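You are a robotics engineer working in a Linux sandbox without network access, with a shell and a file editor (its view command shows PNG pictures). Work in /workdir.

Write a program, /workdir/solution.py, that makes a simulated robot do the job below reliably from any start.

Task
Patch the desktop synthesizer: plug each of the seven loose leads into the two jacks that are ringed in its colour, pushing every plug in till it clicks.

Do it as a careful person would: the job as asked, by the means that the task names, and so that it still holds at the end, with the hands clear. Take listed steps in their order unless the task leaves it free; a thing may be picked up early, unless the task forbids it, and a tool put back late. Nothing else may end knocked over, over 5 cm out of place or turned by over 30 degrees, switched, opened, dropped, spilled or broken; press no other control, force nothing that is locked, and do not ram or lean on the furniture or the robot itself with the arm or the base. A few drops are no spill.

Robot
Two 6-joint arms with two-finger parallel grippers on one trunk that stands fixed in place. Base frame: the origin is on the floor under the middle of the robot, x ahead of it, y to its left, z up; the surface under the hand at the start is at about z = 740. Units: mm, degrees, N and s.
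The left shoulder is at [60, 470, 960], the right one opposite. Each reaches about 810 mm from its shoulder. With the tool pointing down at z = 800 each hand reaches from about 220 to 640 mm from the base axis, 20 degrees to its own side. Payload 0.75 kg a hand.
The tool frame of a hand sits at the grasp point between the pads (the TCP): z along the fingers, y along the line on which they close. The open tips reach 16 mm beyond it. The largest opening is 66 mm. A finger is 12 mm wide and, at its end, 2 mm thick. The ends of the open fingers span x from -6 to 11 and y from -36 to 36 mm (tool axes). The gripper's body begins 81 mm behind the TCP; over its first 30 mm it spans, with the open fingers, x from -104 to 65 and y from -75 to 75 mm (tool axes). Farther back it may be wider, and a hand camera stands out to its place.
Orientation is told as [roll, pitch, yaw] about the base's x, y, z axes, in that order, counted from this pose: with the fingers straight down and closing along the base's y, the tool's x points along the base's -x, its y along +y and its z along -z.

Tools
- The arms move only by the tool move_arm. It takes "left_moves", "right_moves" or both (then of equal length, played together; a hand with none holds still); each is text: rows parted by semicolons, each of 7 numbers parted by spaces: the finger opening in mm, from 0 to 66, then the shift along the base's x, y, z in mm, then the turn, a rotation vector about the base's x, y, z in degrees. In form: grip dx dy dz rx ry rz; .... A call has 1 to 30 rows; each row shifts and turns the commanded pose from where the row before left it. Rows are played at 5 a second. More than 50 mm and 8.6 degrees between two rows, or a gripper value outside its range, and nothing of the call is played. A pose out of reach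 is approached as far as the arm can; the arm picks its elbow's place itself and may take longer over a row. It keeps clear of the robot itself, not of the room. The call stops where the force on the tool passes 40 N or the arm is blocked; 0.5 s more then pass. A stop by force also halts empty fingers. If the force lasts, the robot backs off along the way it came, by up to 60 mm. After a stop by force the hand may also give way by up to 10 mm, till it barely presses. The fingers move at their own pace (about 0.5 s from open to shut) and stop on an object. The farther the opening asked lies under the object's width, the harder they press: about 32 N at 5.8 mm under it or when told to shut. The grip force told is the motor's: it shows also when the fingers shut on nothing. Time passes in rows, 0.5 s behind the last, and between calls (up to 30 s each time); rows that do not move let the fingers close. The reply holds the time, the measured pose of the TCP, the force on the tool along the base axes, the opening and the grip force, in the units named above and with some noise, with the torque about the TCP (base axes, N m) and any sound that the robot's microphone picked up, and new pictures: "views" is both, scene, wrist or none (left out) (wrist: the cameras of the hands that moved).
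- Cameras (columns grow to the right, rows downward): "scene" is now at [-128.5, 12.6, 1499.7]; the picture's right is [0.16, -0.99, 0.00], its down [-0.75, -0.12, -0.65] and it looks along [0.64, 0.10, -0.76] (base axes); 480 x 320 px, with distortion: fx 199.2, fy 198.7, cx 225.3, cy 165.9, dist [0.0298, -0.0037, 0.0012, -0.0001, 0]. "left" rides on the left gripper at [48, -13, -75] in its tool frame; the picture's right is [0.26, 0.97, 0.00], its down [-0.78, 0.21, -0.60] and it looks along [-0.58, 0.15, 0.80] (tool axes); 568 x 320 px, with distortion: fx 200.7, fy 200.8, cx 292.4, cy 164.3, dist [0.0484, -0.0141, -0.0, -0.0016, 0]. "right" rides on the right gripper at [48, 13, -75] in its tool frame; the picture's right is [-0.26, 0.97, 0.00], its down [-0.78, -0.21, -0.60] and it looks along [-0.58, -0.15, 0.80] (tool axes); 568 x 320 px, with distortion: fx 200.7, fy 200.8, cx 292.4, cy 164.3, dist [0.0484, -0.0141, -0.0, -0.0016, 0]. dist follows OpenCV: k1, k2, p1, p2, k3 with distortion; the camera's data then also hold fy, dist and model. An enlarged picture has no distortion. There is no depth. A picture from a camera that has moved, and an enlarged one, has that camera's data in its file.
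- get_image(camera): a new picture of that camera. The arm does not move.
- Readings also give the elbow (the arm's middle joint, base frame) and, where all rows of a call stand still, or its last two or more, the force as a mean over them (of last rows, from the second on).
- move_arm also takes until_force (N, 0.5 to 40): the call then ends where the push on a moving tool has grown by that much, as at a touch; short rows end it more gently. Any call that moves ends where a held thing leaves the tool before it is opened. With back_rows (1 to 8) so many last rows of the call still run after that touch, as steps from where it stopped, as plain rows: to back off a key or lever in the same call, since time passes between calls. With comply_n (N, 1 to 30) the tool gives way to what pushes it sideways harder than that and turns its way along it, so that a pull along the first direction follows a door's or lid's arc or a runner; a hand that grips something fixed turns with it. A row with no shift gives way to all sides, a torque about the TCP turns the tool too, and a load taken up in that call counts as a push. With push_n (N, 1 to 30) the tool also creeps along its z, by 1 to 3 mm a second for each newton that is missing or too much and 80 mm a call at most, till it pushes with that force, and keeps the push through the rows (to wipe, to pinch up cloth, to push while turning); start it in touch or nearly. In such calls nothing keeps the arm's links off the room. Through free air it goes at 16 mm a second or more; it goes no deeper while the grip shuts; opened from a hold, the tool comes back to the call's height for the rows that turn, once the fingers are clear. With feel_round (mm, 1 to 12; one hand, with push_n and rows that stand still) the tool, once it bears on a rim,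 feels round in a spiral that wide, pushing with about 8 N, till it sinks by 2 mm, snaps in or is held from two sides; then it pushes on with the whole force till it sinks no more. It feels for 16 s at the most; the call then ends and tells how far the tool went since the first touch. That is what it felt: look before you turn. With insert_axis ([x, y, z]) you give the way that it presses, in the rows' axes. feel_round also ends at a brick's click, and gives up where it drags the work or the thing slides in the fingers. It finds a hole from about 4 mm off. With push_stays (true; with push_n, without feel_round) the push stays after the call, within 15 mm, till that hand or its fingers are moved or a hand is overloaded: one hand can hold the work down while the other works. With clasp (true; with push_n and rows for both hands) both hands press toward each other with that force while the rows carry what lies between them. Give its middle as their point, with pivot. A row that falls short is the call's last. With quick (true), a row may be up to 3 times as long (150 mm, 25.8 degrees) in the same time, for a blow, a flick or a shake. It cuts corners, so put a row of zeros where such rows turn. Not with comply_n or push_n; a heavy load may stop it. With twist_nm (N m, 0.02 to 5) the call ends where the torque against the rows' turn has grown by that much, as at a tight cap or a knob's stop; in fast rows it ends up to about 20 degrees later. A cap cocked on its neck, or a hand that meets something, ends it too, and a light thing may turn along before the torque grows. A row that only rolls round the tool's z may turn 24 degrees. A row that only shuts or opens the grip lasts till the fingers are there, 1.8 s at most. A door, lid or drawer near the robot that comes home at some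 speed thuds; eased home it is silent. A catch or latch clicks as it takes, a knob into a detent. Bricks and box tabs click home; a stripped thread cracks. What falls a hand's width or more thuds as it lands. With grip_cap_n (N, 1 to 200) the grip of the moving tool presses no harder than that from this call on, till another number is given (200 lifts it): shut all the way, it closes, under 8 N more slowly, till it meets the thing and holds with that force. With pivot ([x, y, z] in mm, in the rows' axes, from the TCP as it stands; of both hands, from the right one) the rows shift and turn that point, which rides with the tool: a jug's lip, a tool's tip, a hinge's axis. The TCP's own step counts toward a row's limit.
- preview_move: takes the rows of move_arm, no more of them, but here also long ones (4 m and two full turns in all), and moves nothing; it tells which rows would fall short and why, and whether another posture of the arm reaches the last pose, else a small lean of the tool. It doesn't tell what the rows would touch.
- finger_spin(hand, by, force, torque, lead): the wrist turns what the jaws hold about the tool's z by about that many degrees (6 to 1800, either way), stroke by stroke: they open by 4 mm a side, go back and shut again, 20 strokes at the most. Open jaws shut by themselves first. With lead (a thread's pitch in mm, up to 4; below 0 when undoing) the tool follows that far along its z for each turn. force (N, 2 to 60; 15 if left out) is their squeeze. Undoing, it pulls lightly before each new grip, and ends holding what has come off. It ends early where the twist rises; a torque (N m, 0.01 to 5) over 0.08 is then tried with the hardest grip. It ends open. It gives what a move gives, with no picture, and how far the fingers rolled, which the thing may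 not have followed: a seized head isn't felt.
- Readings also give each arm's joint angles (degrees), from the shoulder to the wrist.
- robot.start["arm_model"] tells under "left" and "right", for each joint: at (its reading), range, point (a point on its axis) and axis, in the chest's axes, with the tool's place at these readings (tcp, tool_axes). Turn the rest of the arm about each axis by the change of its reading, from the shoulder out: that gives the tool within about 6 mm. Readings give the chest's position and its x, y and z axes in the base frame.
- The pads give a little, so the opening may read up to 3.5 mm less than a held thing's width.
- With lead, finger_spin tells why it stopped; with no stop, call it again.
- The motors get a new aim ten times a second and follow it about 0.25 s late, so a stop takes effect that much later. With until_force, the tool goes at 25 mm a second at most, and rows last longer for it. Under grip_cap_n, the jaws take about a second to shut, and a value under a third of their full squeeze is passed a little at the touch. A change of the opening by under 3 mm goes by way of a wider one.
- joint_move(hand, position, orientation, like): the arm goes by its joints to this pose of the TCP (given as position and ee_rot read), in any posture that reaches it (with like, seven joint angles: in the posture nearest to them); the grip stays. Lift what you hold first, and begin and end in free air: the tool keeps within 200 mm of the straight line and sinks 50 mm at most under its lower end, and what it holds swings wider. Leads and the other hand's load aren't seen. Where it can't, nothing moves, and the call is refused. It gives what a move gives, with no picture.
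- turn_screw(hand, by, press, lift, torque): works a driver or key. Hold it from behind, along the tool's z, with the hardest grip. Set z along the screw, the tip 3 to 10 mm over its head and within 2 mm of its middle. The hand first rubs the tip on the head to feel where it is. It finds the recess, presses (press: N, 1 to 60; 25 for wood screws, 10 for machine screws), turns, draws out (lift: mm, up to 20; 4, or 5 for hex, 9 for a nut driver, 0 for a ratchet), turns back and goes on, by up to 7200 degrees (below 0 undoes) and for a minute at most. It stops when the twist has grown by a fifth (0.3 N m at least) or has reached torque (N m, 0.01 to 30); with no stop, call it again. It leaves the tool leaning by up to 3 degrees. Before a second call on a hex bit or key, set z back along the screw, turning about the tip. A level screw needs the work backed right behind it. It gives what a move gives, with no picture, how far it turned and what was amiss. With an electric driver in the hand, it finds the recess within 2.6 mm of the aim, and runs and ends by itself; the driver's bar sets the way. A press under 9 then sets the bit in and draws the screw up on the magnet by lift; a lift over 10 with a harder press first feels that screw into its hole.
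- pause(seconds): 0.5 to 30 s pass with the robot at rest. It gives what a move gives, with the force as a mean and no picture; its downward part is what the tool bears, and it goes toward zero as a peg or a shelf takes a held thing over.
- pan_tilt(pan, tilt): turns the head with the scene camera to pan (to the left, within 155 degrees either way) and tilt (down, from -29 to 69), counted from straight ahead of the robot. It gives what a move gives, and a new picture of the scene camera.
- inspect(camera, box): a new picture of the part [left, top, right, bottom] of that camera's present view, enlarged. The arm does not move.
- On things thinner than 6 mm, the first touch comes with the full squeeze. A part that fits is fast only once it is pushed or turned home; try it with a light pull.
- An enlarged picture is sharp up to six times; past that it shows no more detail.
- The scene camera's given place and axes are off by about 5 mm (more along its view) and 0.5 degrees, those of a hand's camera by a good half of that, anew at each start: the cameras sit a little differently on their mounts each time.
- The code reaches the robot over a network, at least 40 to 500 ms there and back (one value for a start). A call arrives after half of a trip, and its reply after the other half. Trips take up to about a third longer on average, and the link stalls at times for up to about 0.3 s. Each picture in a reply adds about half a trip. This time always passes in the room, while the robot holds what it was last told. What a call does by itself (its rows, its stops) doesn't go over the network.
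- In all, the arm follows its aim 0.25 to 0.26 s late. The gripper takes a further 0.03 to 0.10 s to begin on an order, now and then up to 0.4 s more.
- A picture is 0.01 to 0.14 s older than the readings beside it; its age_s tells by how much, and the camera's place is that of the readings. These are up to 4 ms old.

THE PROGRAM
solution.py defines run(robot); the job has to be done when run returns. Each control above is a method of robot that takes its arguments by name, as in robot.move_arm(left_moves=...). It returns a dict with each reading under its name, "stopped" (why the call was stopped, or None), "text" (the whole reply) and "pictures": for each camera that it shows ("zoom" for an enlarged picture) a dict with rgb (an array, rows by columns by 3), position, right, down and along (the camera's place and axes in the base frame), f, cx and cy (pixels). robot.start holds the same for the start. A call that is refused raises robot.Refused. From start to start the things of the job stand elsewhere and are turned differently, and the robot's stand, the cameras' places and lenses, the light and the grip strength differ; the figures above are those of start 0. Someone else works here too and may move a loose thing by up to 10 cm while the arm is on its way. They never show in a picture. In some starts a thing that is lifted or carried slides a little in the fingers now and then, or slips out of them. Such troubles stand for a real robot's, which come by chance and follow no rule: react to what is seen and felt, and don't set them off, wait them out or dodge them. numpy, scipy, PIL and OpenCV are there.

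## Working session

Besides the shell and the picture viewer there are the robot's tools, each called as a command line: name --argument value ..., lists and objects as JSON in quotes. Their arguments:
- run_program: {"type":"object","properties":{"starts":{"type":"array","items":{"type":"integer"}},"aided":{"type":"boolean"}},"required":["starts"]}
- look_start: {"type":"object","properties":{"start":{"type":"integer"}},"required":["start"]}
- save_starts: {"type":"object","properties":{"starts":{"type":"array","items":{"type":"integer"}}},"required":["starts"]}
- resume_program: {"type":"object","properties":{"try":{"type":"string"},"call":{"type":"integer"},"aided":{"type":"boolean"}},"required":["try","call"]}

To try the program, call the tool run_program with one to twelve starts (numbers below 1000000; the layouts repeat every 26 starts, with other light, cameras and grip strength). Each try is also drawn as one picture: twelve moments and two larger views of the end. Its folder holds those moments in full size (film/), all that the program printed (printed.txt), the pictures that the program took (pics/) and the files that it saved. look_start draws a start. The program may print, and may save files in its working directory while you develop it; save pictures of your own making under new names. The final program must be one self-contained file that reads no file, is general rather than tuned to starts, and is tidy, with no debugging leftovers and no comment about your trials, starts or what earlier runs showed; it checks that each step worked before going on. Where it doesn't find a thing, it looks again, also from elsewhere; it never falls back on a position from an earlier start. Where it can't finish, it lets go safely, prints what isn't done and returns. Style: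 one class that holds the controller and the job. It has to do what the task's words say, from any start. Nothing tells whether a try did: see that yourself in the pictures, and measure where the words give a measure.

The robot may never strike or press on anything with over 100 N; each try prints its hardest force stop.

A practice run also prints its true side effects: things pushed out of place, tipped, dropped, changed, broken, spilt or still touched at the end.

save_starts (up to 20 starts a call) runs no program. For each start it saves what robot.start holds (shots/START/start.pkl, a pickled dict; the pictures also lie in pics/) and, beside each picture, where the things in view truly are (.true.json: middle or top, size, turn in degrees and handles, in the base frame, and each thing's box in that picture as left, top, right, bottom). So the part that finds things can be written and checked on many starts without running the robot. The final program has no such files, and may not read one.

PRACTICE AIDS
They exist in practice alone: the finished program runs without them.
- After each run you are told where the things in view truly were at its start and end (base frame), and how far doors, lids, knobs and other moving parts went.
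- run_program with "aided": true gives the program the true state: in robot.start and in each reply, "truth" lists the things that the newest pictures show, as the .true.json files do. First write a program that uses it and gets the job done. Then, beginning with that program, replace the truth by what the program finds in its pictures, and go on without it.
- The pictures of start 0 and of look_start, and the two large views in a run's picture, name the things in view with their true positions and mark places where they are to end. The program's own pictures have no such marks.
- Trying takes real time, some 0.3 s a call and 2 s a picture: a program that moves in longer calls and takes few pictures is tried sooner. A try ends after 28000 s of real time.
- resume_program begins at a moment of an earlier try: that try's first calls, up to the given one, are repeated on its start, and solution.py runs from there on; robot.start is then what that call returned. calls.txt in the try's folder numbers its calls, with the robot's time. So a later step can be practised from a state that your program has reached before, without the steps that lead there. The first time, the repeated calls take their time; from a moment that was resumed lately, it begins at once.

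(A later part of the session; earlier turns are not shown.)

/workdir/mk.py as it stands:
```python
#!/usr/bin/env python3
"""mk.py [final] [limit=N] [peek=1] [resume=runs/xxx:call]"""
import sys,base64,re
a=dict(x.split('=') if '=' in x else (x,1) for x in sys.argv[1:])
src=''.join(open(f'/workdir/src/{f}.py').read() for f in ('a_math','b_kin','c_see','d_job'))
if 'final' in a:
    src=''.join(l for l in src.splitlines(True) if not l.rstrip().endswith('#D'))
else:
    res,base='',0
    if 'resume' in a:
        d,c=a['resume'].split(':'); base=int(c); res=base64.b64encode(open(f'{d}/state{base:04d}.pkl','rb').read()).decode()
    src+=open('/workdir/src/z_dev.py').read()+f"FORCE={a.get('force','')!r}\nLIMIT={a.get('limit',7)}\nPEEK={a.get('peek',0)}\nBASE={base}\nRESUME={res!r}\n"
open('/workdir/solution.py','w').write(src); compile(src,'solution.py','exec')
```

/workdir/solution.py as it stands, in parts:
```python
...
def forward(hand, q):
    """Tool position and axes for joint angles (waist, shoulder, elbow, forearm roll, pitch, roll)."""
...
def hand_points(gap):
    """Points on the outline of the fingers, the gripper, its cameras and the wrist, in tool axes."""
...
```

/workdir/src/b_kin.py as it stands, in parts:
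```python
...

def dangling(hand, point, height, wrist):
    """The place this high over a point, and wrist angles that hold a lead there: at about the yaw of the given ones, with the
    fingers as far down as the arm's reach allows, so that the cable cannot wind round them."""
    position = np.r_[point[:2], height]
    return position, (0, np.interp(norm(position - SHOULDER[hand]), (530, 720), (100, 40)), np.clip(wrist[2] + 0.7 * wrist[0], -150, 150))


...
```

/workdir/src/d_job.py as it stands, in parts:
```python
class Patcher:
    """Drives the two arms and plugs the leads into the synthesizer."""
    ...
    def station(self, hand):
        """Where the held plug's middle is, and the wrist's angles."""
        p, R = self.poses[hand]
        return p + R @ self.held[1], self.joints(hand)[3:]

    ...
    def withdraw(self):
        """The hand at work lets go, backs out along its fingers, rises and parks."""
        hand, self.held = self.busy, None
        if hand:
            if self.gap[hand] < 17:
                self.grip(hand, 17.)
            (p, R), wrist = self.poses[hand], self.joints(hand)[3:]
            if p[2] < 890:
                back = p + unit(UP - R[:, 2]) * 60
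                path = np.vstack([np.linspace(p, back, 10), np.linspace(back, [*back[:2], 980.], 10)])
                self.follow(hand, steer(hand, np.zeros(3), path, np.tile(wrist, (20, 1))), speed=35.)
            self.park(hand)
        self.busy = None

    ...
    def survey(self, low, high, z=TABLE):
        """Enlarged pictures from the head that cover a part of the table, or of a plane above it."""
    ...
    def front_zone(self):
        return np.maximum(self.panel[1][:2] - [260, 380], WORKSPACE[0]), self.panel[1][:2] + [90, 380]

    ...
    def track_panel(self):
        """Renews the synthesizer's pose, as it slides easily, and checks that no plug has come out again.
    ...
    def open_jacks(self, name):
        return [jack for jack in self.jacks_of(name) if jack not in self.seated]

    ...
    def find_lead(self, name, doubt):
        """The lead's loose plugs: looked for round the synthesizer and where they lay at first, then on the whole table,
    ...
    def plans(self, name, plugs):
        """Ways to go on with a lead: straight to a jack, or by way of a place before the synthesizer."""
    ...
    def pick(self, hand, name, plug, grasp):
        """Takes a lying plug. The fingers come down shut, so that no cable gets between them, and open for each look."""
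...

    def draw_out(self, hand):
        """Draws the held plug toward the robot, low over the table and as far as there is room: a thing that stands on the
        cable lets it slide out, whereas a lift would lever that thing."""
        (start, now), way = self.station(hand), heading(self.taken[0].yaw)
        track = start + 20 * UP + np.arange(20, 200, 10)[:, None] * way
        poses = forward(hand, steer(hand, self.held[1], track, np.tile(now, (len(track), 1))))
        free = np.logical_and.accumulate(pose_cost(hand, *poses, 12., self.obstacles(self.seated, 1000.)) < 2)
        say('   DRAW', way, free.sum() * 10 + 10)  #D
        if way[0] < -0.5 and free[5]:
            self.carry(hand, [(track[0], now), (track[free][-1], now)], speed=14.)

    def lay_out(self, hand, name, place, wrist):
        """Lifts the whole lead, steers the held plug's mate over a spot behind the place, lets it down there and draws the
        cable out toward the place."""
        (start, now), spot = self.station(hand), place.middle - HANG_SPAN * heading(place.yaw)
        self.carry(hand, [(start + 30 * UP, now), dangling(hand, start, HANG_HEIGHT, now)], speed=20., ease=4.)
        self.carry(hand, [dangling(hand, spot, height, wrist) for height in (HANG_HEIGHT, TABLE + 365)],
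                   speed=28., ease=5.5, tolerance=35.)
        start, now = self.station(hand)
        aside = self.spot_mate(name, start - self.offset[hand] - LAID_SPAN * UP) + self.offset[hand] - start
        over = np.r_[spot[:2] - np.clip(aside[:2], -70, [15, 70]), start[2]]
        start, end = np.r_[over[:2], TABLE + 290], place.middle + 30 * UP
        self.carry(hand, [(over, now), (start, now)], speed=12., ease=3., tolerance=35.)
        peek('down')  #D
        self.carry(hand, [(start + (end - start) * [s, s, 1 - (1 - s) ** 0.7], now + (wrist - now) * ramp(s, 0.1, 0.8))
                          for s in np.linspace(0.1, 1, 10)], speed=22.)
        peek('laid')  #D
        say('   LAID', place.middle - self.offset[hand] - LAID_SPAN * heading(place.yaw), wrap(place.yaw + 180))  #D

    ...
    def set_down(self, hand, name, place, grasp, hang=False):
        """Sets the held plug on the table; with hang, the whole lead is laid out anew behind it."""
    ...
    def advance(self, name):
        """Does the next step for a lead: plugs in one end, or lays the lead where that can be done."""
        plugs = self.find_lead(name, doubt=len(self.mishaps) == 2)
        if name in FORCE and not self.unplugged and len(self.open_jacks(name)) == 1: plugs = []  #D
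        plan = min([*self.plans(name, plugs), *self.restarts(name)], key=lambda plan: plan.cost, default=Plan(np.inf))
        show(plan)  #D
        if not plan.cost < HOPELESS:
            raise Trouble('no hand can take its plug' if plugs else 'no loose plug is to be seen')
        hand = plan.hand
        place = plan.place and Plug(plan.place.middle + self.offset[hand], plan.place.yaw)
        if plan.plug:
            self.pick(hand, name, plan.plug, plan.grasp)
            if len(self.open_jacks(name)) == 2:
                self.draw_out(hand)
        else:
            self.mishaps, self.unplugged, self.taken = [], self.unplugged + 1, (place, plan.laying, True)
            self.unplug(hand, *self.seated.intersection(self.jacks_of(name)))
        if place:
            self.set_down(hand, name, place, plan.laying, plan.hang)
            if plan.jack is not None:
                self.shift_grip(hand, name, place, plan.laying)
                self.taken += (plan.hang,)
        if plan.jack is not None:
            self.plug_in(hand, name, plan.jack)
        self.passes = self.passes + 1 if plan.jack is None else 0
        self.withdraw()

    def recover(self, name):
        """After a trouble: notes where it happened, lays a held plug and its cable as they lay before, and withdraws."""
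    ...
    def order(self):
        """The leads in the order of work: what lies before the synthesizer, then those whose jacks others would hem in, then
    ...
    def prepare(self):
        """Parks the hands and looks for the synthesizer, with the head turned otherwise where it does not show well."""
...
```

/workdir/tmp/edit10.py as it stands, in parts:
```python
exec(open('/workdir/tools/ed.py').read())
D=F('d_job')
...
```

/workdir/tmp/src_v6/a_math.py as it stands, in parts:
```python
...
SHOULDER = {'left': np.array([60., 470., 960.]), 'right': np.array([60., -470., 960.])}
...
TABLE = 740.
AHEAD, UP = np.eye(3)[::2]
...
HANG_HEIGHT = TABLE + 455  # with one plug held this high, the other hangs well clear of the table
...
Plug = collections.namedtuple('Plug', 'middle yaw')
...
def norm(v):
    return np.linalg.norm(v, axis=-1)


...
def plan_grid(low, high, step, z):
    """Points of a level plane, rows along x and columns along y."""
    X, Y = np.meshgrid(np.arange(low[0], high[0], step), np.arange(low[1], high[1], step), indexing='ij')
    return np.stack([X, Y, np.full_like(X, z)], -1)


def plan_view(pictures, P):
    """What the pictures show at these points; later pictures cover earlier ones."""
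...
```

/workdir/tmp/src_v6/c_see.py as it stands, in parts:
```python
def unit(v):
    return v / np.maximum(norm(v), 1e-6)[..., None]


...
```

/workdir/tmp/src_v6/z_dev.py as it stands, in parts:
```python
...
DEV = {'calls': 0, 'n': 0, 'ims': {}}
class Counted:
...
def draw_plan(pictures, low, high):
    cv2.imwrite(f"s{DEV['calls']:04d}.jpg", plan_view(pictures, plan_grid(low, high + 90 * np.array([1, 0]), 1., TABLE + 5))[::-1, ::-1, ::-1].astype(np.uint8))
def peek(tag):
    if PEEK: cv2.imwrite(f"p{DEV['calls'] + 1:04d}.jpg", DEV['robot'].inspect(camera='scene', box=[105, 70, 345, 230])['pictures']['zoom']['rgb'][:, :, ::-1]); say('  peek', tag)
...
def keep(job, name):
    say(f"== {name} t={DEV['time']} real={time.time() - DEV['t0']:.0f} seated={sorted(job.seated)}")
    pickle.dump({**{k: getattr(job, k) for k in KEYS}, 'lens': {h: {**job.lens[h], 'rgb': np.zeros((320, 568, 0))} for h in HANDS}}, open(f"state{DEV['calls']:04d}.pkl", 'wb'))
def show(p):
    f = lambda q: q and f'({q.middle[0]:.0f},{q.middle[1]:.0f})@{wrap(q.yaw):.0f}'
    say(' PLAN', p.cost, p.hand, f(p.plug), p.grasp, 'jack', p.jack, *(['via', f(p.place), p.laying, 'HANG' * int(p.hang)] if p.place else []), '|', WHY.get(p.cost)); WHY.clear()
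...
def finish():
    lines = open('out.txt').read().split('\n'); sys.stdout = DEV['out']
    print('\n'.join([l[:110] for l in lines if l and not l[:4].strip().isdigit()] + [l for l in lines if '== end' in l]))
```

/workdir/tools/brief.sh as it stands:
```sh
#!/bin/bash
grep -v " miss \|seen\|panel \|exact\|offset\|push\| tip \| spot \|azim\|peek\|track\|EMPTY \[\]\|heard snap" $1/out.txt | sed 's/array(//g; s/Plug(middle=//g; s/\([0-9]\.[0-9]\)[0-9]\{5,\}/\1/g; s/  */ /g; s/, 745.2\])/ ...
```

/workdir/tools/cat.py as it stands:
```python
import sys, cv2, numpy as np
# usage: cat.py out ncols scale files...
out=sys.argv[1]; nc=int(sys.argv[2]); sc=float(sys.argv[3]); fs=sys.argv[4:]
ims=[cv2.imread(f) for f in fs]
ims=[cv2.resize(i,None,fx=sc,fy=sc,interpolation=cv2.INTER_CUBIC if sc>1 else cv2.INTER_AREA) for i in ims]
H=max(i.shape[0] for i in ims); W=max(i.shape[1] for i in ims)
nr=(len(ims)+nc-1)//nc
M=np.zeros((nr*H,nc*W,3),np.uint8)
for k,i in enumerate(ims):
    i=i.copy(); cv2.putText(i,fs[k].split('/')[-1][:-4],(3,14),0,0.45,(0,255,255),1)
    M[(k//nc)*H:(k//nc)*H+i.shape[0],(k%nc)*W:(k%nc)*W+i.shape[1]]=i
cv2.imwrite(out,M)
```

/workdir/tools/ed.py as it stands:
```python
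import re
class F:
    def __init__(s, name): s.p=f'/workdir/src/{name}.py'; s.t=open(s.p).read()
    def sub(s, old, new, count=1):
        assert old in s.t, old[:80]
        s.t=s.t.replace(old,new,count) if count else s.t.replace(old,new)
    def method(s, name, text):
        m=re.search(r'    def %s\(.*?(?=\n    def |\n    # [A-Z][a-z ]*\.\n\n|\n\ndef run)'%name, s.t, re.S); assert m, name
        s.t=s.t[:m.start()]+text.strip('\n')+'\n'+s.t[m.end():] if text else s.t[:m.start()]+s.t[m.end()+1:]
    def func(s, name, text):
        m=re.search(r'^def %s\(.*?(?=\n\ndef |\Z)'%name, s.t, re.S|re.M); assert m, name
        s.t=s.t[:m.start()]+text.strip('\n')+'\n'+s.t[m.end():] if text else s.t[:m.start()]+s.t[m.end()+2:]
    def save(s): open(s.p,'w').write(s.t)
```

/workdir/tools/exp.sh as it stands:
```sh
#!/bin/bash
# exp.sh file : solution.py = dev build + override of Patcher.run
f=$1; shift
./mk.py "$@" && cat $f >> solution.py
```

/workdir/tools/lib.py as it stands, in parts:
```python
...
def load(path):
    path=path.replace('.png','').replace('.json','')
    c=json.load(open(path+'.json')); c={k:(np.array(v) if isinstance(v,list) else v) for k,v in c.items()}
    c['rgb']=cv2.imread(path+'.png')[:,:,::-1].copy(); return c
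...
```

View /workdir/tmp/a.png

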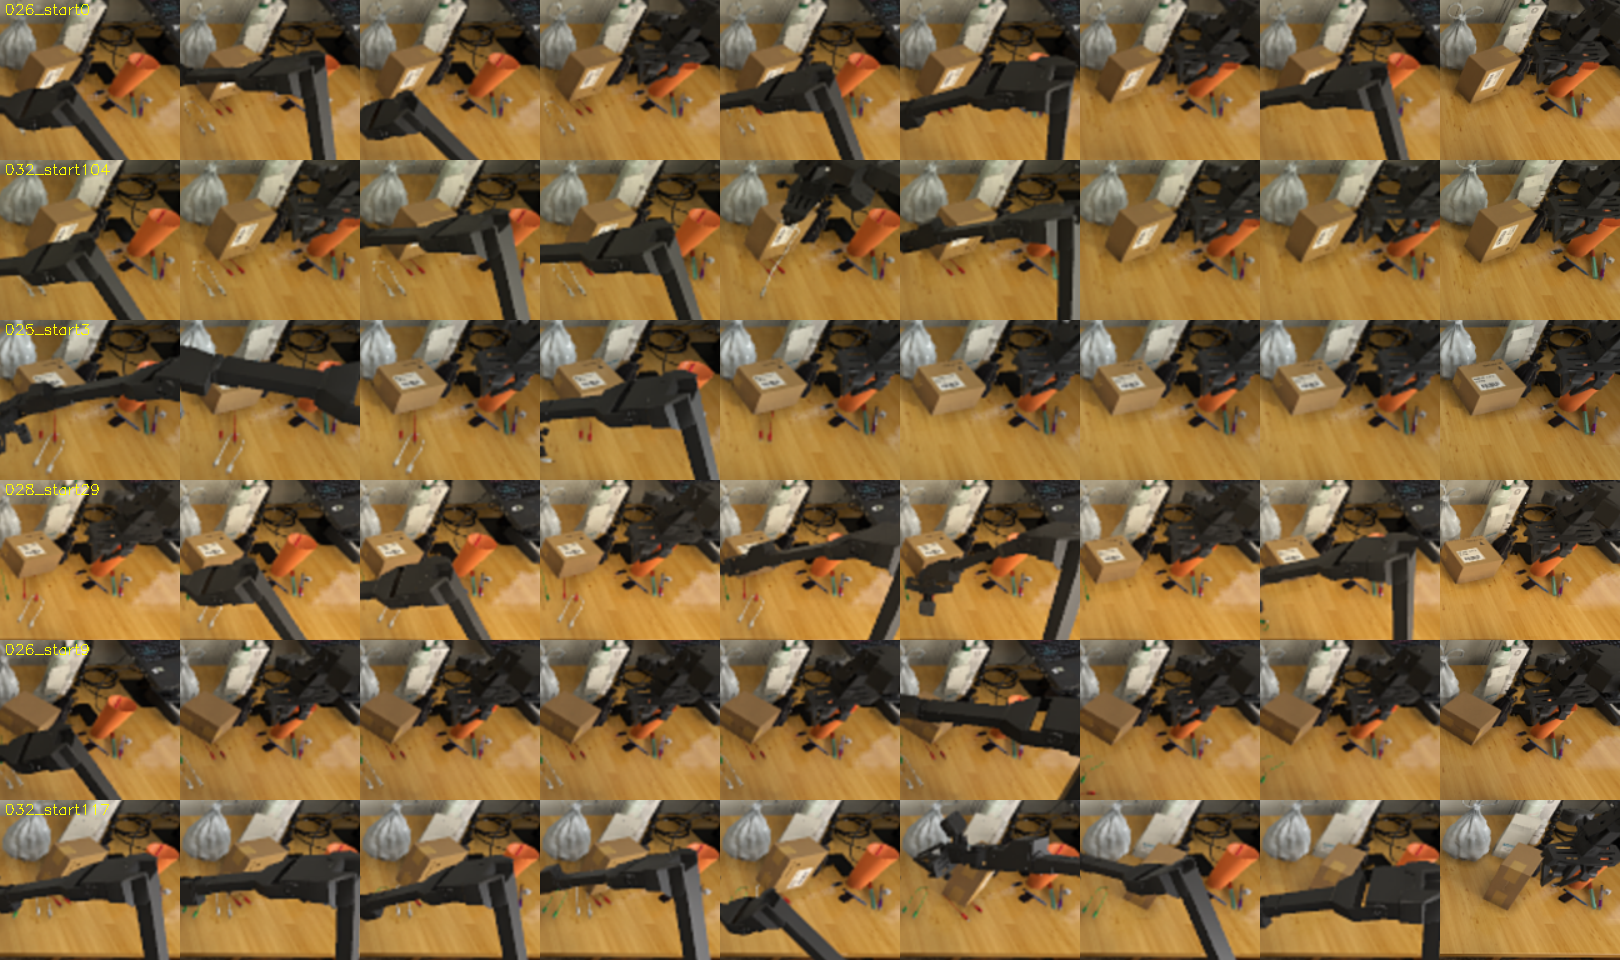

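```bash
cd /workdir && python3 - <<'EOF'
exec(open('/workdir/tools/ed.py').read())
D=F('d_job')
D.method('draw_out','')
D.sub('''            if len(self.open_jacks(name)) == 2:
                self.draw_out(hand)
''','')
D.save()
EOF
grep -n "draw_out" src/d_job.py; awk '$1>=57 && $1<=75' runs/033_start9/out.txt | cut -c1-200; ls -la shots/13; ls runs/031_start*/survey.pkl runs/030_start*/survey.pkl
```

```text
  57   seen red [(0.9, array([ 465., -420.,  745.]), -170), (0.89, array([ 472., -460.,  745.]), -170)]
  57  PLAN 9.08 right (465,-420)@-170 [-15.   0. -12.   0.] jack None via (308,-127)@-95 [-15.   0.   0.   0.] HANG | pick 0.7 travel 0.0 lay 0.0 turn 0.4 bare 0.4 move 5.7 pass 1.8 seat 0.3
  59     miss [-0.2  0.3 -0.6] [ -3.4  22.  113.1  26.4  35.5 147.8] [-6.1, -0.5, 1.5]
  61    spot [ 470.3 -428.4  746.1] -176.86 pitch 13.76 agree 0.93 mount [ 2.8 -0.4  2. ]
  62     miss [-1.2 -1.  -0.8] [ -2.8  26.8 114.8  31.   30.  142.9] [1.6, -1.1, 2.9]
  64    spot [ 468.9 -432.9  745.3] -175.17 pitch 7.64 agree 0.93 mount [ 2.8 -0.4  2. ]
  64    exact [-2.7  0.6  3.6] pitch 2.41 count 79
  64    offset [  6.5 -13.3   4. ]
  65     miss [ 0.2 -0.7  2.7] [ -2.4  28.7 116.3  34.6  26.8 139.3] [-3.6, -3.4, 16.2]
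  66    gap 10.2
  66    DRAW [-1.  -0.2  0. ] 190
  67     miss [ 3.3  0.4 -0.1] [-12.9   8.2 148.6  35.4  26.4 138.3] [6.3, 0.9, -3.8]
  68   peek drawn
  69     miss [   5.1   -5.1 -415.9] [-13.1   5.3 149.5  35.8  26.3 137.9] [4.9, -0.9, -5.3]
  69 TEXT time: 80.5 | left_position: [357.8, 470.1, 1034.7] | left_ee_rot: [-0.2, -8.8, 0.1] | left_ft_force: [0.8, -0.3, 0.1] | left_wrist_torque: [-0.01, 0.01, 0.05] | left_finger_gap: 66.0 | left_
  70     miss [-180.4  -34.9    1.4] [-13.1   4.8 149.8  36.2  26.3 137.6] [6.3, 0.2, -4.6]
  70 TEXT time: 81.2 | left_position: [357.8, 470.1, 1034.7] | left_ee_rot: [-0.2, -8.8, 0.1] | left_ft_force: [0.5, 0.5, 0.1] | left_wrist_torque: [0.02, -0.02, 0.03] | left_finger_gap: 66.0 | left_g
  72     miss [ -16.7   12.5 -191.6] [-12.9   4.7 149.9  35.2  26.1 138.6] [4.1, -1.8, -4.8]
  72 TEXT time: 83.2 | left_position: [357.8, 470.1, 1034.7] | left_ee_rot: [-0.2, -8.8, 0.1] | left_ft_force: [0.0, 0.4, -0.3] | left_wrist_torque: [-0.03, 0.0, 0.04] | left_finger_gap: 66.0 | left_g
  73     miss [ -16.3   12.8 -191.3] [-12.9   4.7 149.9  35.4  26.2 138.8] [4.7, 0.0, -2.8]
  73 TEXT time: 84.0 | left_position: [357.8, 470.1, 1034.7] | left_ee_rot: [-0.2, -8.8, 0.1] | left_ft_force: [0.4, -1.0, -0.5] | left_wrist_torque: [0.02, -0.01, 0.02] | left_finger_gap: 66.0 | left
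  74     miss [ -16.3   12.4 -191.3] [-12.9   4.7 149.9  35.4  26.2 138.8] [3.8, -0.8, -3.4]
  74 TEXT time: 84.8 | left_position: [357.8, 470.1, 1034.7] | left_ee_rot: [-0.2, -8.8, 0.1] | left_ft_force: [0.5, -0.6, -0.5] | left_wrist_torque: [-0.02, 0.02, -0.01] | left_finger_gap: 66.0 | lef
total 1532
drwxr-xr-x  3 agent agent    4096 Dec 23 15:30 .
drwxr-xr-x 28 agent agent    4096 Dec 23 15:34 ..
drwxr-xr-x  2 agent agent    4096 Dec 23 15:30 pics
-rw-r--r--  1 agent agent 1556375 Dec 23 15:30 start.pkl
runs/030_start53/survey.pkl
runs/030_start54/survey.pkl
runs/030_start58/survey.pkl
runs/030_start60/survey.pkl
runs/030_start62/survey.pkl
runs/030_start64/survey.pkl
runs/030_start65/survey.pkl
runs/030_start67/survey.pkl
runs/030_start68/survey.pkl
runs/030_start69/survey.pkl
runs/030_start71/survey.pkl
runs/030_start72/survey.pkl
runs/031_start31/survey.pkl
runs/031_start45/survey.pkl
runs/031_start61/survey.pkl
runs/031_start73/survey.pkl
runs/031_start74/survey.pkl
runs/031_start75/survey.pkl
runs/031_start76/survey.pkl
runs/031_start77/survey.pkl
```

save_starts --starts '[39,65,91]'

```text
shots/39: start.pkl, pics/000_scene.true.json, pics/000_right.true.json, pics/000_left.true.json
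shots/65: start.pkl, pics/000_scene.true.json, pics/000_right.true.json, pics/000_left.true.json
shots/91: start.pkl, pics/000_scene.true.json, pics/000_right.true.json, pics/000_left.true.json
```

```bash
cd /workdir && sed -n '68,72p' runs/033_start9/calls.txt | cut -c1-700; python3 - <<'EOF'
import sys,pickle; sys.path.insert(0,'/workdir')
from solution import *
q=np.array([-13.1,5.3,149.5,35.8,26.3,137.9]); p,R=forward('right',q); P=p+hand_points(10.)@R.T
print(p, P[P[:,0].argsort()[:5]])
for s in (13,39,65,91): print(s, pickle.load(open(f'shots/{s}/start.pkl','rb'))['left_position'])
EOF
grep -h "TEXT" runs/0[23]*/out.txt | wc -l; grep -l "TEXT" runs/0[23]*/out.txt; grep -B1 "TEXT" runs/02[5-9]*/out.txt runs/032*/out.txt | grep miss | cut -c1-170
```

```text
68 79.4 s inspect
69 80.5 s move_arm
70 81.2 s move_arm
71 82.4 s move_arm
72 83.2 s move_arm
[ 291.9 -470.8  789.2] [[ 173.  -510.3  881.5]
 [ 173.9 -490.   886.7]
 [ 174.9 -469.7  891.9]
 [ 176.9 -506.4  865.3]
 [ 177.9 -486.1  870.5]]
13 [285.1, 49.0, 1047.4]
39 [280.9, 69.1, 1058.5]
65 [285.5, 48.2, 1078.1]
91 [286.1, 42.8, 1074.6]
19
runs/026_start9/out.txt
runs/028_start45/out.txt
runs/029_start29/out.txt
runs/029_start45/out.txt
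runs/032_start104/out.txt
runs/032_start117/out.txt
runs/033_start9/out.txt
runs/026_start9/out.txt-  32     miss [ 0.  -0.5 10.6] [-65.9  55.7  68.   27.   87.9  35.2] [-3.9, -0.2, 15.9]
runs/028_start45/out.txt-  53     miss [  13.7    2.2 -401.8] [ 10.6   1.  151.9  19.7  32.1 132.5] [5.6, 0.1, -3.8]
runs/028_start45/out.txt-  55     miss [ -13.9 -365.9  -14.4] [ 14.6   7.7 151.5  21.5  26.3 128.5] [-1.7, -2.0, 3.8]
runs/028_start45/out.txt-  57     miss [ -46.3   -6.1 -213.5] [ 14.7   8.  151.4  21.3  26.1 128.4] [-3.8, -2.4, 2.3]
runs/028_start45/out.txt-  58     miss [ -46.3   -6.1 -213.5] [ 14.7   8.1 151.4  21.3  26.1 128.4] [-4.1, -2.9, 2.2]
runs/028_start45/out.txt-  59     miss [ -46.1   -6.  -213.5] [ 14.8   8.1 151.4  21.3  26.1 128.4] [-2.9, -2.0, 2.0]
runs/028_start45/out.txt- 349     miss [-1.4  0.3 24.6] [ 79.3  51.3  67.3 -48.2  35.9  93.7] [-3.3, -12.6, 7.2]
runs/028_start45/out.txt- 357     miss [-4.7 -1.2 25.5] [ 79.7  50.9  68.  -49.1  36.   95.1] [-3.5, -11.8, 7.0]
runs/028_start45/out.txt- 706     miss [-2.3 -4.7 13.3] [ -57.7   38.8  100.5  -69.4   22.8 -101.9] [-14.1, 22.4, 25.8]
runs/029_start29/out.txt- 142     miss [ -5.9   2.2 -26. ] [-56.9  51.6  68.7  52.1  27.6 -70.2] [5.1, -8.5, -17.4]
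runs/029_start45/out.txt-  41     miss [-2.8 -0.6 24.3] [ 10.6   5.3 150.5  20.1  32.  132.6] [1.2, 0.0, 1.7]
runs/032_start104/out.txt- 624     miss [ 6.8  1.1 19.4] [36.5 44.1 97.5 55.2 54.2 48.5] [-2.8, -12.9, 30.9]
runs/032_start104/out.txt- 626     miss [-10.6  -2.7 -23.4] [ 34.8   8.3 112.1  55.2  51.2  47.4] [1.0, 1.1, -3.9]
runs/032_start117/out.txt- 277     miss [ 0.9 -0.  14.8] [-38.9  67.5  27.8 -38.   69.5  73.4] [-14.4, 10.7, 1.2]
```

```bash
cd /workdir && python3 - <<'EOF'
exec(open('/workdir/tools/ed.py').read())
D=F('d_job')
D.sub('''                back = p + unit(UP - R[:, 2]) * 60
                path = np.vstack([np.linspace(p, back, 10), np.linspace(back, [*back[:2], 980.], 10)])
''','''                back = outward(hand, p + unit(UP - R[:, 2]) * 60, 290)
                path = np.vstack([np.linspace(p, back, 10), np.linspace(back, outward(hand, np.r_[back[:2], 980.], 340), 10)])
''')
D.sub('''        self.carry(hand, [(start + 30 * UP, now), dangling(hand, start, HANG_HEIGHT, now)], speed=20., ease=4.)
''','''        self.carry(hand, [(outward(hand, start + 30 * UP, 270), now), dangling(hand, outward(hand, start, 380), HANG_HEIGHT, now)],
                   speed=20., ease=4.)
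''')
D.save()
B=F('b_kin')
B.sub('''def dangling(hand''','''def outward(hand, point, radius):
    """The point, moved out to this distance from the shoulder if it is nearer, so that the gripper can rise past that."""
    away = (point - SHOULDER[hand]) * [1, 1, 0]
    return point + unit(away) * max(radius - norm(away), 0)


def dangling(hand''')
B.save()
EOF
cat > exp/e34.py <<'EOF'

class Exp(Patcher):
    def shot(self, tag):
        pics = self.survey(np.array([380., -620.]), np.array([690., -250.]))
        cv2.imwrite(f'b{DEV["calls"]:04d}_{tag}.jpg', plan_view(pics, plan_grid((350, -700), (860, -200), 1., TABLE + 3))[::-1, ::-1, ::-1].astype(np.uint8))
    def carry(self, hand, stations, **o):
        if o.get('ease') == 4.:
            knots = np.array([np.r_[s] for s in [self.station(hand), *stations]])
            Patcher.carry(self, hand, stations[:1], **o); peek('lift')
            for t in (0.15, 0.3, 0.5, 0.7, 1):
                k = knots[1] + t * (knots[2] - knots[1])
                Patcher.carry(self, hand, [(k[:3], k[3:])], **o)
                cv2.imwrite(f"q{DEV['calls'] + 1:04d}.jpg", self.robot.inspect(camera='scene', box=[260, 80, 380, 180])['pictures']['zoom']['rgb'][:, :, ::-1])
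        else:
            Patcher.carry(self, hand, stations, **o)
    def run(self):
        y = self.robot.start['left_position'][1]
        v = min(range(4), key=lambda k: abs(y - (49.0, 69.1, 48.2, 42.8)[k]))
        self.prepare()
        self.names = self.order()
        self.shot('start')
        for name in ('white', 'red')[::1 if v < 2 else -1]:
            keep(self, name)
            plugs = self.find_lead(name, False)
            want = sorted(plugs, key=lambda p: p.middle[1])[-1 if v % 2 == 0 else 0]
            plan = min([p for p in self.plans(name, plugs) if p.hang and p.plug is want], key=lambda plan: plan.cost)
            show(plan)
            hand = plan.hand
            place = Plug(plan.place.middle + self.offset[hand], plan.place.yaw)
            try:
                self.pick(hand, name, plan.plug, plan.grasp)
                self.set_down(hand, name, place, plan.laying, True)
                self.withdraw()
            except Trouble as t:
                print(name, t); self.recover(name)
            self.shot(name)
        draw_plan(self.track_panel(), *self.front_zone())

def run(robot):
    robot = Counted(robot)
    Exp(robot).run()
    finish()
EOF
tools/exp.sh exp/e34.py
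```

```text
(no output)
```

run_program --starts '[13,39,65,91]'

```text
start 13: the program ran to its end; ended at 96 s after 82 calls; force stops 1, the hardest at 40 N; side effects: none; picture: runs/035_start13/film.png
truly, at the start (base frame, mm): red jack plug middle [546.0, -541.0, 745.0], turned -161.0 degrees; red jack plug middle [533.0, -503.0, 745.0], turned -165.0 degrees; yellow bay lead middle [507.0, 222.0, 750.0]; yellow jack plug middle [589.0, 258.0, 745.0], turned -22.0 degrees; yellow jack plug middle [596.0, 218.0, 745.0], turned -21.0 degrees; green bay lead middle [564.0, -361.0, 750.0]; green jack plug middle [480.0, -329.0, 745.0], turned 113.0 degrees; green jack plug middle [503.0, -296.0, 745.0], turned 116.0 degrees; blue bay lead middle [406.0, -219.0, 744.0]; blue jack plug middle [367.0, -138.0, 745.0], turned 65.0 degrees; blue jack plug middle [406.0, -129.0, 745.0], turned 79.0 degrees; purple bay lead middle [415.0, 73.0, 743.0]; purple jack plug middle [483.0, 130.0, 745.0], turned 4.0 degrees; purple jack plug middle [502.0, 95.0, 745.0], turned 16.0 degrees; orange bay lead middle [413.0, 270.0, 751.0]; orange jack plug middle [485.0, 322.0, 745.0], turned -4.0 degrees
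truly, at the end (base frame, mm): red bay lead middle [601.0, -488.0, 743.0]; red jack plug middle [533.0, -546.0, 746.0], turned -162.0 degrees; red jack plug middle [505.0, -482.0, 745.0], turned 26.0 degrees; yellow bay lead middle [507.0, 222.0, 750.0]; yellow jack plug middle [589.0, 258.0, 745.0], turned -22.0 degrees; yellow jack plug middle [596.0, 218.0, 745.0], turned -21.0 degrees; green bay lead middle [564.0, -361.0, 750.0]; green jack plug middle [480.0, -329.0, 745.0], turned 113.0 degrees; green jack plug middle [503.0, -296.0, 745.0], turned 116.0 degrees; blue bay lead middle [406.0, -219.0, 744.0]; blue jack plug middle [367.0, -138.0, 745.0], turned 79.0 degrees; blue jack plug middle [406.0, -129.0, 745.0], turned 79.0 degrees; purple bay lead middle [415.0, 73.0, 743.0]; purple jack plug middle [483.0, 130.0, 745.0], turned 4.0 degrees; purple jack plug middle [502.0, 95.0, 745.0], turned 16.0 degrees; orange bay lead middle [413.0, 270.0, 751.0]
red stopped in row 5 (right hand): the force on the tool passed its limit at 40 N (the readings are from after

start 39: the program ran to its end; ended at 117 s after 102 calls; force stops 0; side effects: none; picture: runs/035_start39/film.png
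truly, at the start (base frame, mm): red jack plug middle [546.0, -541.0, 745.0], turned -161.0 degrees; red jack plug middle [533.0, -503.0, 745.0], turned -165.0 degrees; yellow bay lead middle [507.0, 222.0, 750.0]; yellow jack plug middle [589.0, 258.0, 745.0], turned -22.0 degrees; yellow jack plug middle [596.0, 218.0, 745.0], turned -21.0 degrees; green bay lead middle [564.0, -361.0, 750.0]; green jack plug middle [480.0, -329.0, 745.0], turned 113.0 degrees; green jack plug middle [503.0, -296.0, 745.0], turned 116.0 degrees; blue bay lead middle [406.0, -219.0, 744.0]; blue jack plug middle [367.0, -138.0, 745.0], turned 65.0 degrees; blue jack plug middle [406.0, -129.0, 745.0], turned 79.0 degrees; purple bay lead middle [415.0, 73.0, 743.0]; purple jack plug middle [483.0, 130.0, 745.0], turned 4.0 degrees; purple jack plug middle [502.0, 95.0, 745.0], turned 16.0 degrees; orange bay lead middle [413.0, 270.0, 751.0]; orange jack plug middle [501.0, 285.0, 745.0], turned -2.0 degrees
truly, at the end (base frame, mm): red bay lead middle [343.0, -61.0, 745.0]; red jack plug middle [350.0, -213.0, 746.0], turned 0.0 degrees; red jack plug middle [350.0, 85.0, 746.0], turned -30.0 degrees; yellow bay lead middle [507.0, 222.0, 750.0]; yellow jack plug middle [589.0, 258.0, 745.0], turned -22.0 degrees; yellow jack plug middle [596.0, 218.0, 745.0], turned -21.0 degrees; green bay lead middle [564.0, -361.0, 750.0]; green jack plug middle [480.0, -329.0, 745.0], turned 113.0 degrees; green jack plug middle [503.0, -296.0, 745.0], turned 116.0 degrees; blue bay lead middle [406.0, -219.0, 743.0]; blue jack plug middle [368.0, -138.0, 745.0], turned 77.0 degrees; blue jack plug middle [406.0, -129.0, 745.0], turned 70.0 degrees; purple bay lead middle [415.0, 73.0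, 743.0]; purple jack plug middle [483.0, 130.0, 745.0], turned 4.0 degrees; purple jack plug middle [502.0, 95.0, 745.0], turned 17.0 degrees; orange bay lead middle [413.0, 270.0, 751.0]

start 65: the program ran to its end; ended at 101 s after 76 calls; force stops 1, the hardest at 45 N; side effects: none; picture: runs/035_start65/film.png
truly, at the start (base frame, mm): yellow bay lead middle [507.0, 222.0, 750.0]; yellow jack plug middle [589.0, 258.0, 745.0], turned -22.0 degrees; yellow jack plug middle [596.0, 218.0, 745.0], turned -21.0 degrees; green bay lead middle [564.0, -361.0, 750.0]; green jack plug middle [480.0, -329.0, 745.0], turned 113.0 degrees; green jack plug middle [503.0, -296.0, 745.0], turned 116.0 degrees; blue bay lead middle [406.0, -219.0, 744.0]; blue jack plug middle [367.0, -138.0, 745.0], turned 65.0 degrees; blue jack plug middle [406.0, -129.0, 745.0], turned 79.0 degrees; purple bay lead middle [415.0, 73.0, 743.0]; purple jack plug middle [483.0, 130.0, 745.0], turned 4.0 degrees; purple jack plug middle [502.0, 95.0, 745.0], turned 16.0 degrees; orange bay lead middle [413.0, 270.0, 751.0]; orange jack plug middle [485.0, 322.0, 745.0], turned -4.0 degrees; orange jack plug middle [501.0, 285.0, 745.0], turned -2.0 degrees; white bay lead middle [577.0, -455.0, 744.0]
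truly, at the end (base frame, mm): red bay lead middle [626.0, -483.0, 744.0]; red jack plug middle [546.0, -541.0, 745.0], turned -154.0 degrees; red jack plug middle [543.0, -476.0, 746.0], turned 35.0 degrees; yellow bay lead middle [507.0, 222.0, 750.0]; yellow jack plug middle [589.0, 258.0, 745.0], turned -22.0 degrees; yellow jack plug middle [596.0, 218.0, 745.0], turned -21.0 degrees; green bay lead middle [564.0, -361.0, 750.0]; green jack plug middle [480.0, -329.0, 745.0], turned 111.0 degrees; green jack plug middle [503.0, -296.0, 745.0], turned 116.0 degrees; blue bay lead middle [407.0, -219.0, 744.0]; blue jack plug middle [367.0, -138.0, 745.0], turned 67.0 degrees; blue jack plug middle [410.0, -128.0, 745.0], turned 76.0 degrees; purple bay lead middle [415.0, 73.0, 743.0]; purple jack plug middle [483.0, 130.0, 745.0], turned 4.0 degrees; purple jack plug middle [502.0, 95.0, 745.0], turned 16.0 degrees; orange bay lead middle [413.0, 270.0, 751.0]
red stopped in row 5 (right hand): the force on the tool passed its limit at 45 N (the readings are from after

start 91: the program ran to its end; ended at 105 s after 82 calls; force stops 0; side effects: none; picture: runs/035_start91/film.png
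truly, at the start (base frame, mm): yellow bay lead middle [507.0, 222.0, 750.0]; yellow jack plug middle [589.0, 258.0, 745.0], turned -22.0 degrees; yellow jack plug middle [596.0, 218.0, 745.0], turned -21.0 degrees; green bay lead middle [564.0, -361.0, 750.0]; green jack plug middle [480.0, -329.0, 745.0], turned 113.0 degrees; green jack plug middle [503.0, -296.0, 745.0], turned 116.0 degrees; blue bay lead middle [406.0, -219.0, 744.0]; blue jack plug middle [367.0, -138.0, 745.0], turned 65.0 degrees; blue jack plug middle [406.0, -129.0, 745.0], turned 79.0 degrees; purple bay lead middle [415.0, 73.0, 743.0]; purple jack plug middle [483.0, 130.0, 745.0], turned 4.0 degrees; purple jack plug middle [502.0, 95.0, 745.0], turned 16.0 degrees; orange bay lead middle [413.0, 270.0, 751.0]; orange jack plug middle [501.0, 285.0, 745.0], turned -2.0 degrees; white bay lead middle [577.0, -455.0, 744.0]; white jack plug middle [485.0, -455.0, 745.0], turned 161.0 degrees
truly, at the end (base frame, mm): red bay lead middle [376.0, -97.0, 746.0]; red jack plug middle [365.0, -249.0, 746.0], turned 89.0 degrees; yellow bay lead middle [507.0, 222.0, 750.0]; yellow jack plug middle [589.0, 258.0, 745.0], turned -22.0 degrees; yellow jack plug middle [596.0, 218.0, 745.0], turned -21.0 degrees; green bay lead middle [564.0, -361.0, 750.0]; green jack plug middle [480.0, -329.0, 745.0], turned 113.0 degrees; green jack plug middle [503.0, -296.0, 745.0], turned 116.0 degrees; blue bay lead middle [405.0, -218.0, 743.0]; blue jack plug middle [366.0, -137.0, 747.0], turned 78.0 degrees; blue jack plug middle [406.0, -129.0, 745.0], turned 35.0 degrees; purple bay lead middle [415.0, 73.0, 743.0]; purple jack plug middle [483.0, 130.0, 745.0], turned 4.0 degrees; purple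 jack plug middle [502.0, 95.0, 745.0], turned 17.0 degrees; orange bay lead middle [413.0, 270.0, 751.0]; white bay lead middle [401.0, -319.0, 745.0]
```

```bash
cd /workdir; for s in 13 39 65 91; do echo "--- $s"; tools/brief.sh runs/035_start$s 170; done; python3 tools/cat.py tmp/a.png 6 0.55 runs/035_start{13,39,65,91}/b0*.jpg;  python3 tools/cat.py tmp/b.png 5 0.6 runs/035_start{39,91}/q0*.jpg
```

```text
--- 13
 21 == white t=5.1
 28 PLAN 3.24 right (493,-410)@170 [-15 0 0 0] jack None via (384,-63)@87 [-15 0 0 0] HANG | pick 0.2 travel 0.4 lay 0.0 turn 0.0 bare 0.0 move 0.7 pass 1.7 seat 0.2
 50 MATE [-12 -7 0] 0.66
 52 LAID [ 365.6 -334.1 744.6] -93.29
 59 == red t=72.4
 66 PLAN 7.36 right (504,-473)@-160 [-15 0 0 0] jack None via (386,-289)@-93 [-15 0 0 0] HANG | pick 0.7 travel 0.1 lay 0.0 turn 0.0 bare 0.3 move 4.0 pass 1.8 seat 0.3
 71 STOP  5 (right hand):  at 40 N (the reading
red  5 (right hand):  at 40 N 
--- 39
 19 == white t=4.5
 26 PLAN 3.27 right (484,-445)@170 [-15 0 0 -12] jack None via (370,-133)@101 [-15 0 0 0] HANG | pick 0.2 travel 0.3 lay 0.0 turn 0.0 bare 0.1 move 0.7 pass 1.7 seat 0.2
 48 MATE [-51 0 0] 0.64
 50 LAID [ 420.8 -397.8 746.8] -78.94
 56 == red t=61.4
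 63 PLAN 7.6 right (506,-553)@-160 [-15 0 0 0] jack None via (350,-207)@-94 [-15 0 0 0] HANG | pick 1.2 travel 0.0 lay 0.0 turn 0.1 bare 0.6 move 3.4 pass 1.8 seat 0.3
 86 MATE [-7 67 0] 0.62
 88 LAID [368.7 67.8 744.9] 86.04
--- 65
 19 == red t=5.7
 26 PLAN 6.28 right (559,-517)@-160 [-15 0 0 0] jack None via (398,-302)@-94 [-15 0 0 0] HANG | pick 0.5 travel 0.1 lay 0.0 turn 0.0 bare 0.1 move 3.3 pass 1.8 seat 0.3
 28 STOP  5 (right hand):  at 45 N (the reading
red  5 (right hand):  at 45 N 
 32 == white t=33.9
 39 PLAN 3.21 right (520,-431)@170 [-15 0 0 0] jack None via (394,-127)@101 [-15 0 0 0] HANG | pick 0.1 travel 0.4 lay 0.0 turn 0.0 bare 0.1 move 0.7 pass 1.7 seat 0.2
 61 MATE [-39 -16 0] 0.65
 63 LAID [ 455.9 -403.4 745.3] -78.58
--- 91
 14 == red t=4.7
 17 PLAN 7.06 right (545,-543)@-160 [-15 0 0 0] jack None via (360,-247)@-93 [-15 0 0 0] HANG | pick 1.4 travel 0.0 lay 0.0 turn 0.1 bare 0.6 move 2.8 pass 1.8 seat 0.3
 39 MATE [ 6 -17 0] 0.38
 41 LAID [375.5 24.2 748.4] 86.58
 47 == white t=57.6
 50 PLAN 3.2 right (472,-454)@150 [ 0 180 -12 -24] jack 17 via (379,-173)@102 [ 0 180 0 0] HANG | pick 1.3 travel 0.2 lay 0.0 turn 0.0 bare 0.2 move 1.0 pass 1.7 seat 0.2
 72 MATE [-51 -21 0] 0.63
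 74 LAID [ 434 -443.3 744.8] -78.44
```

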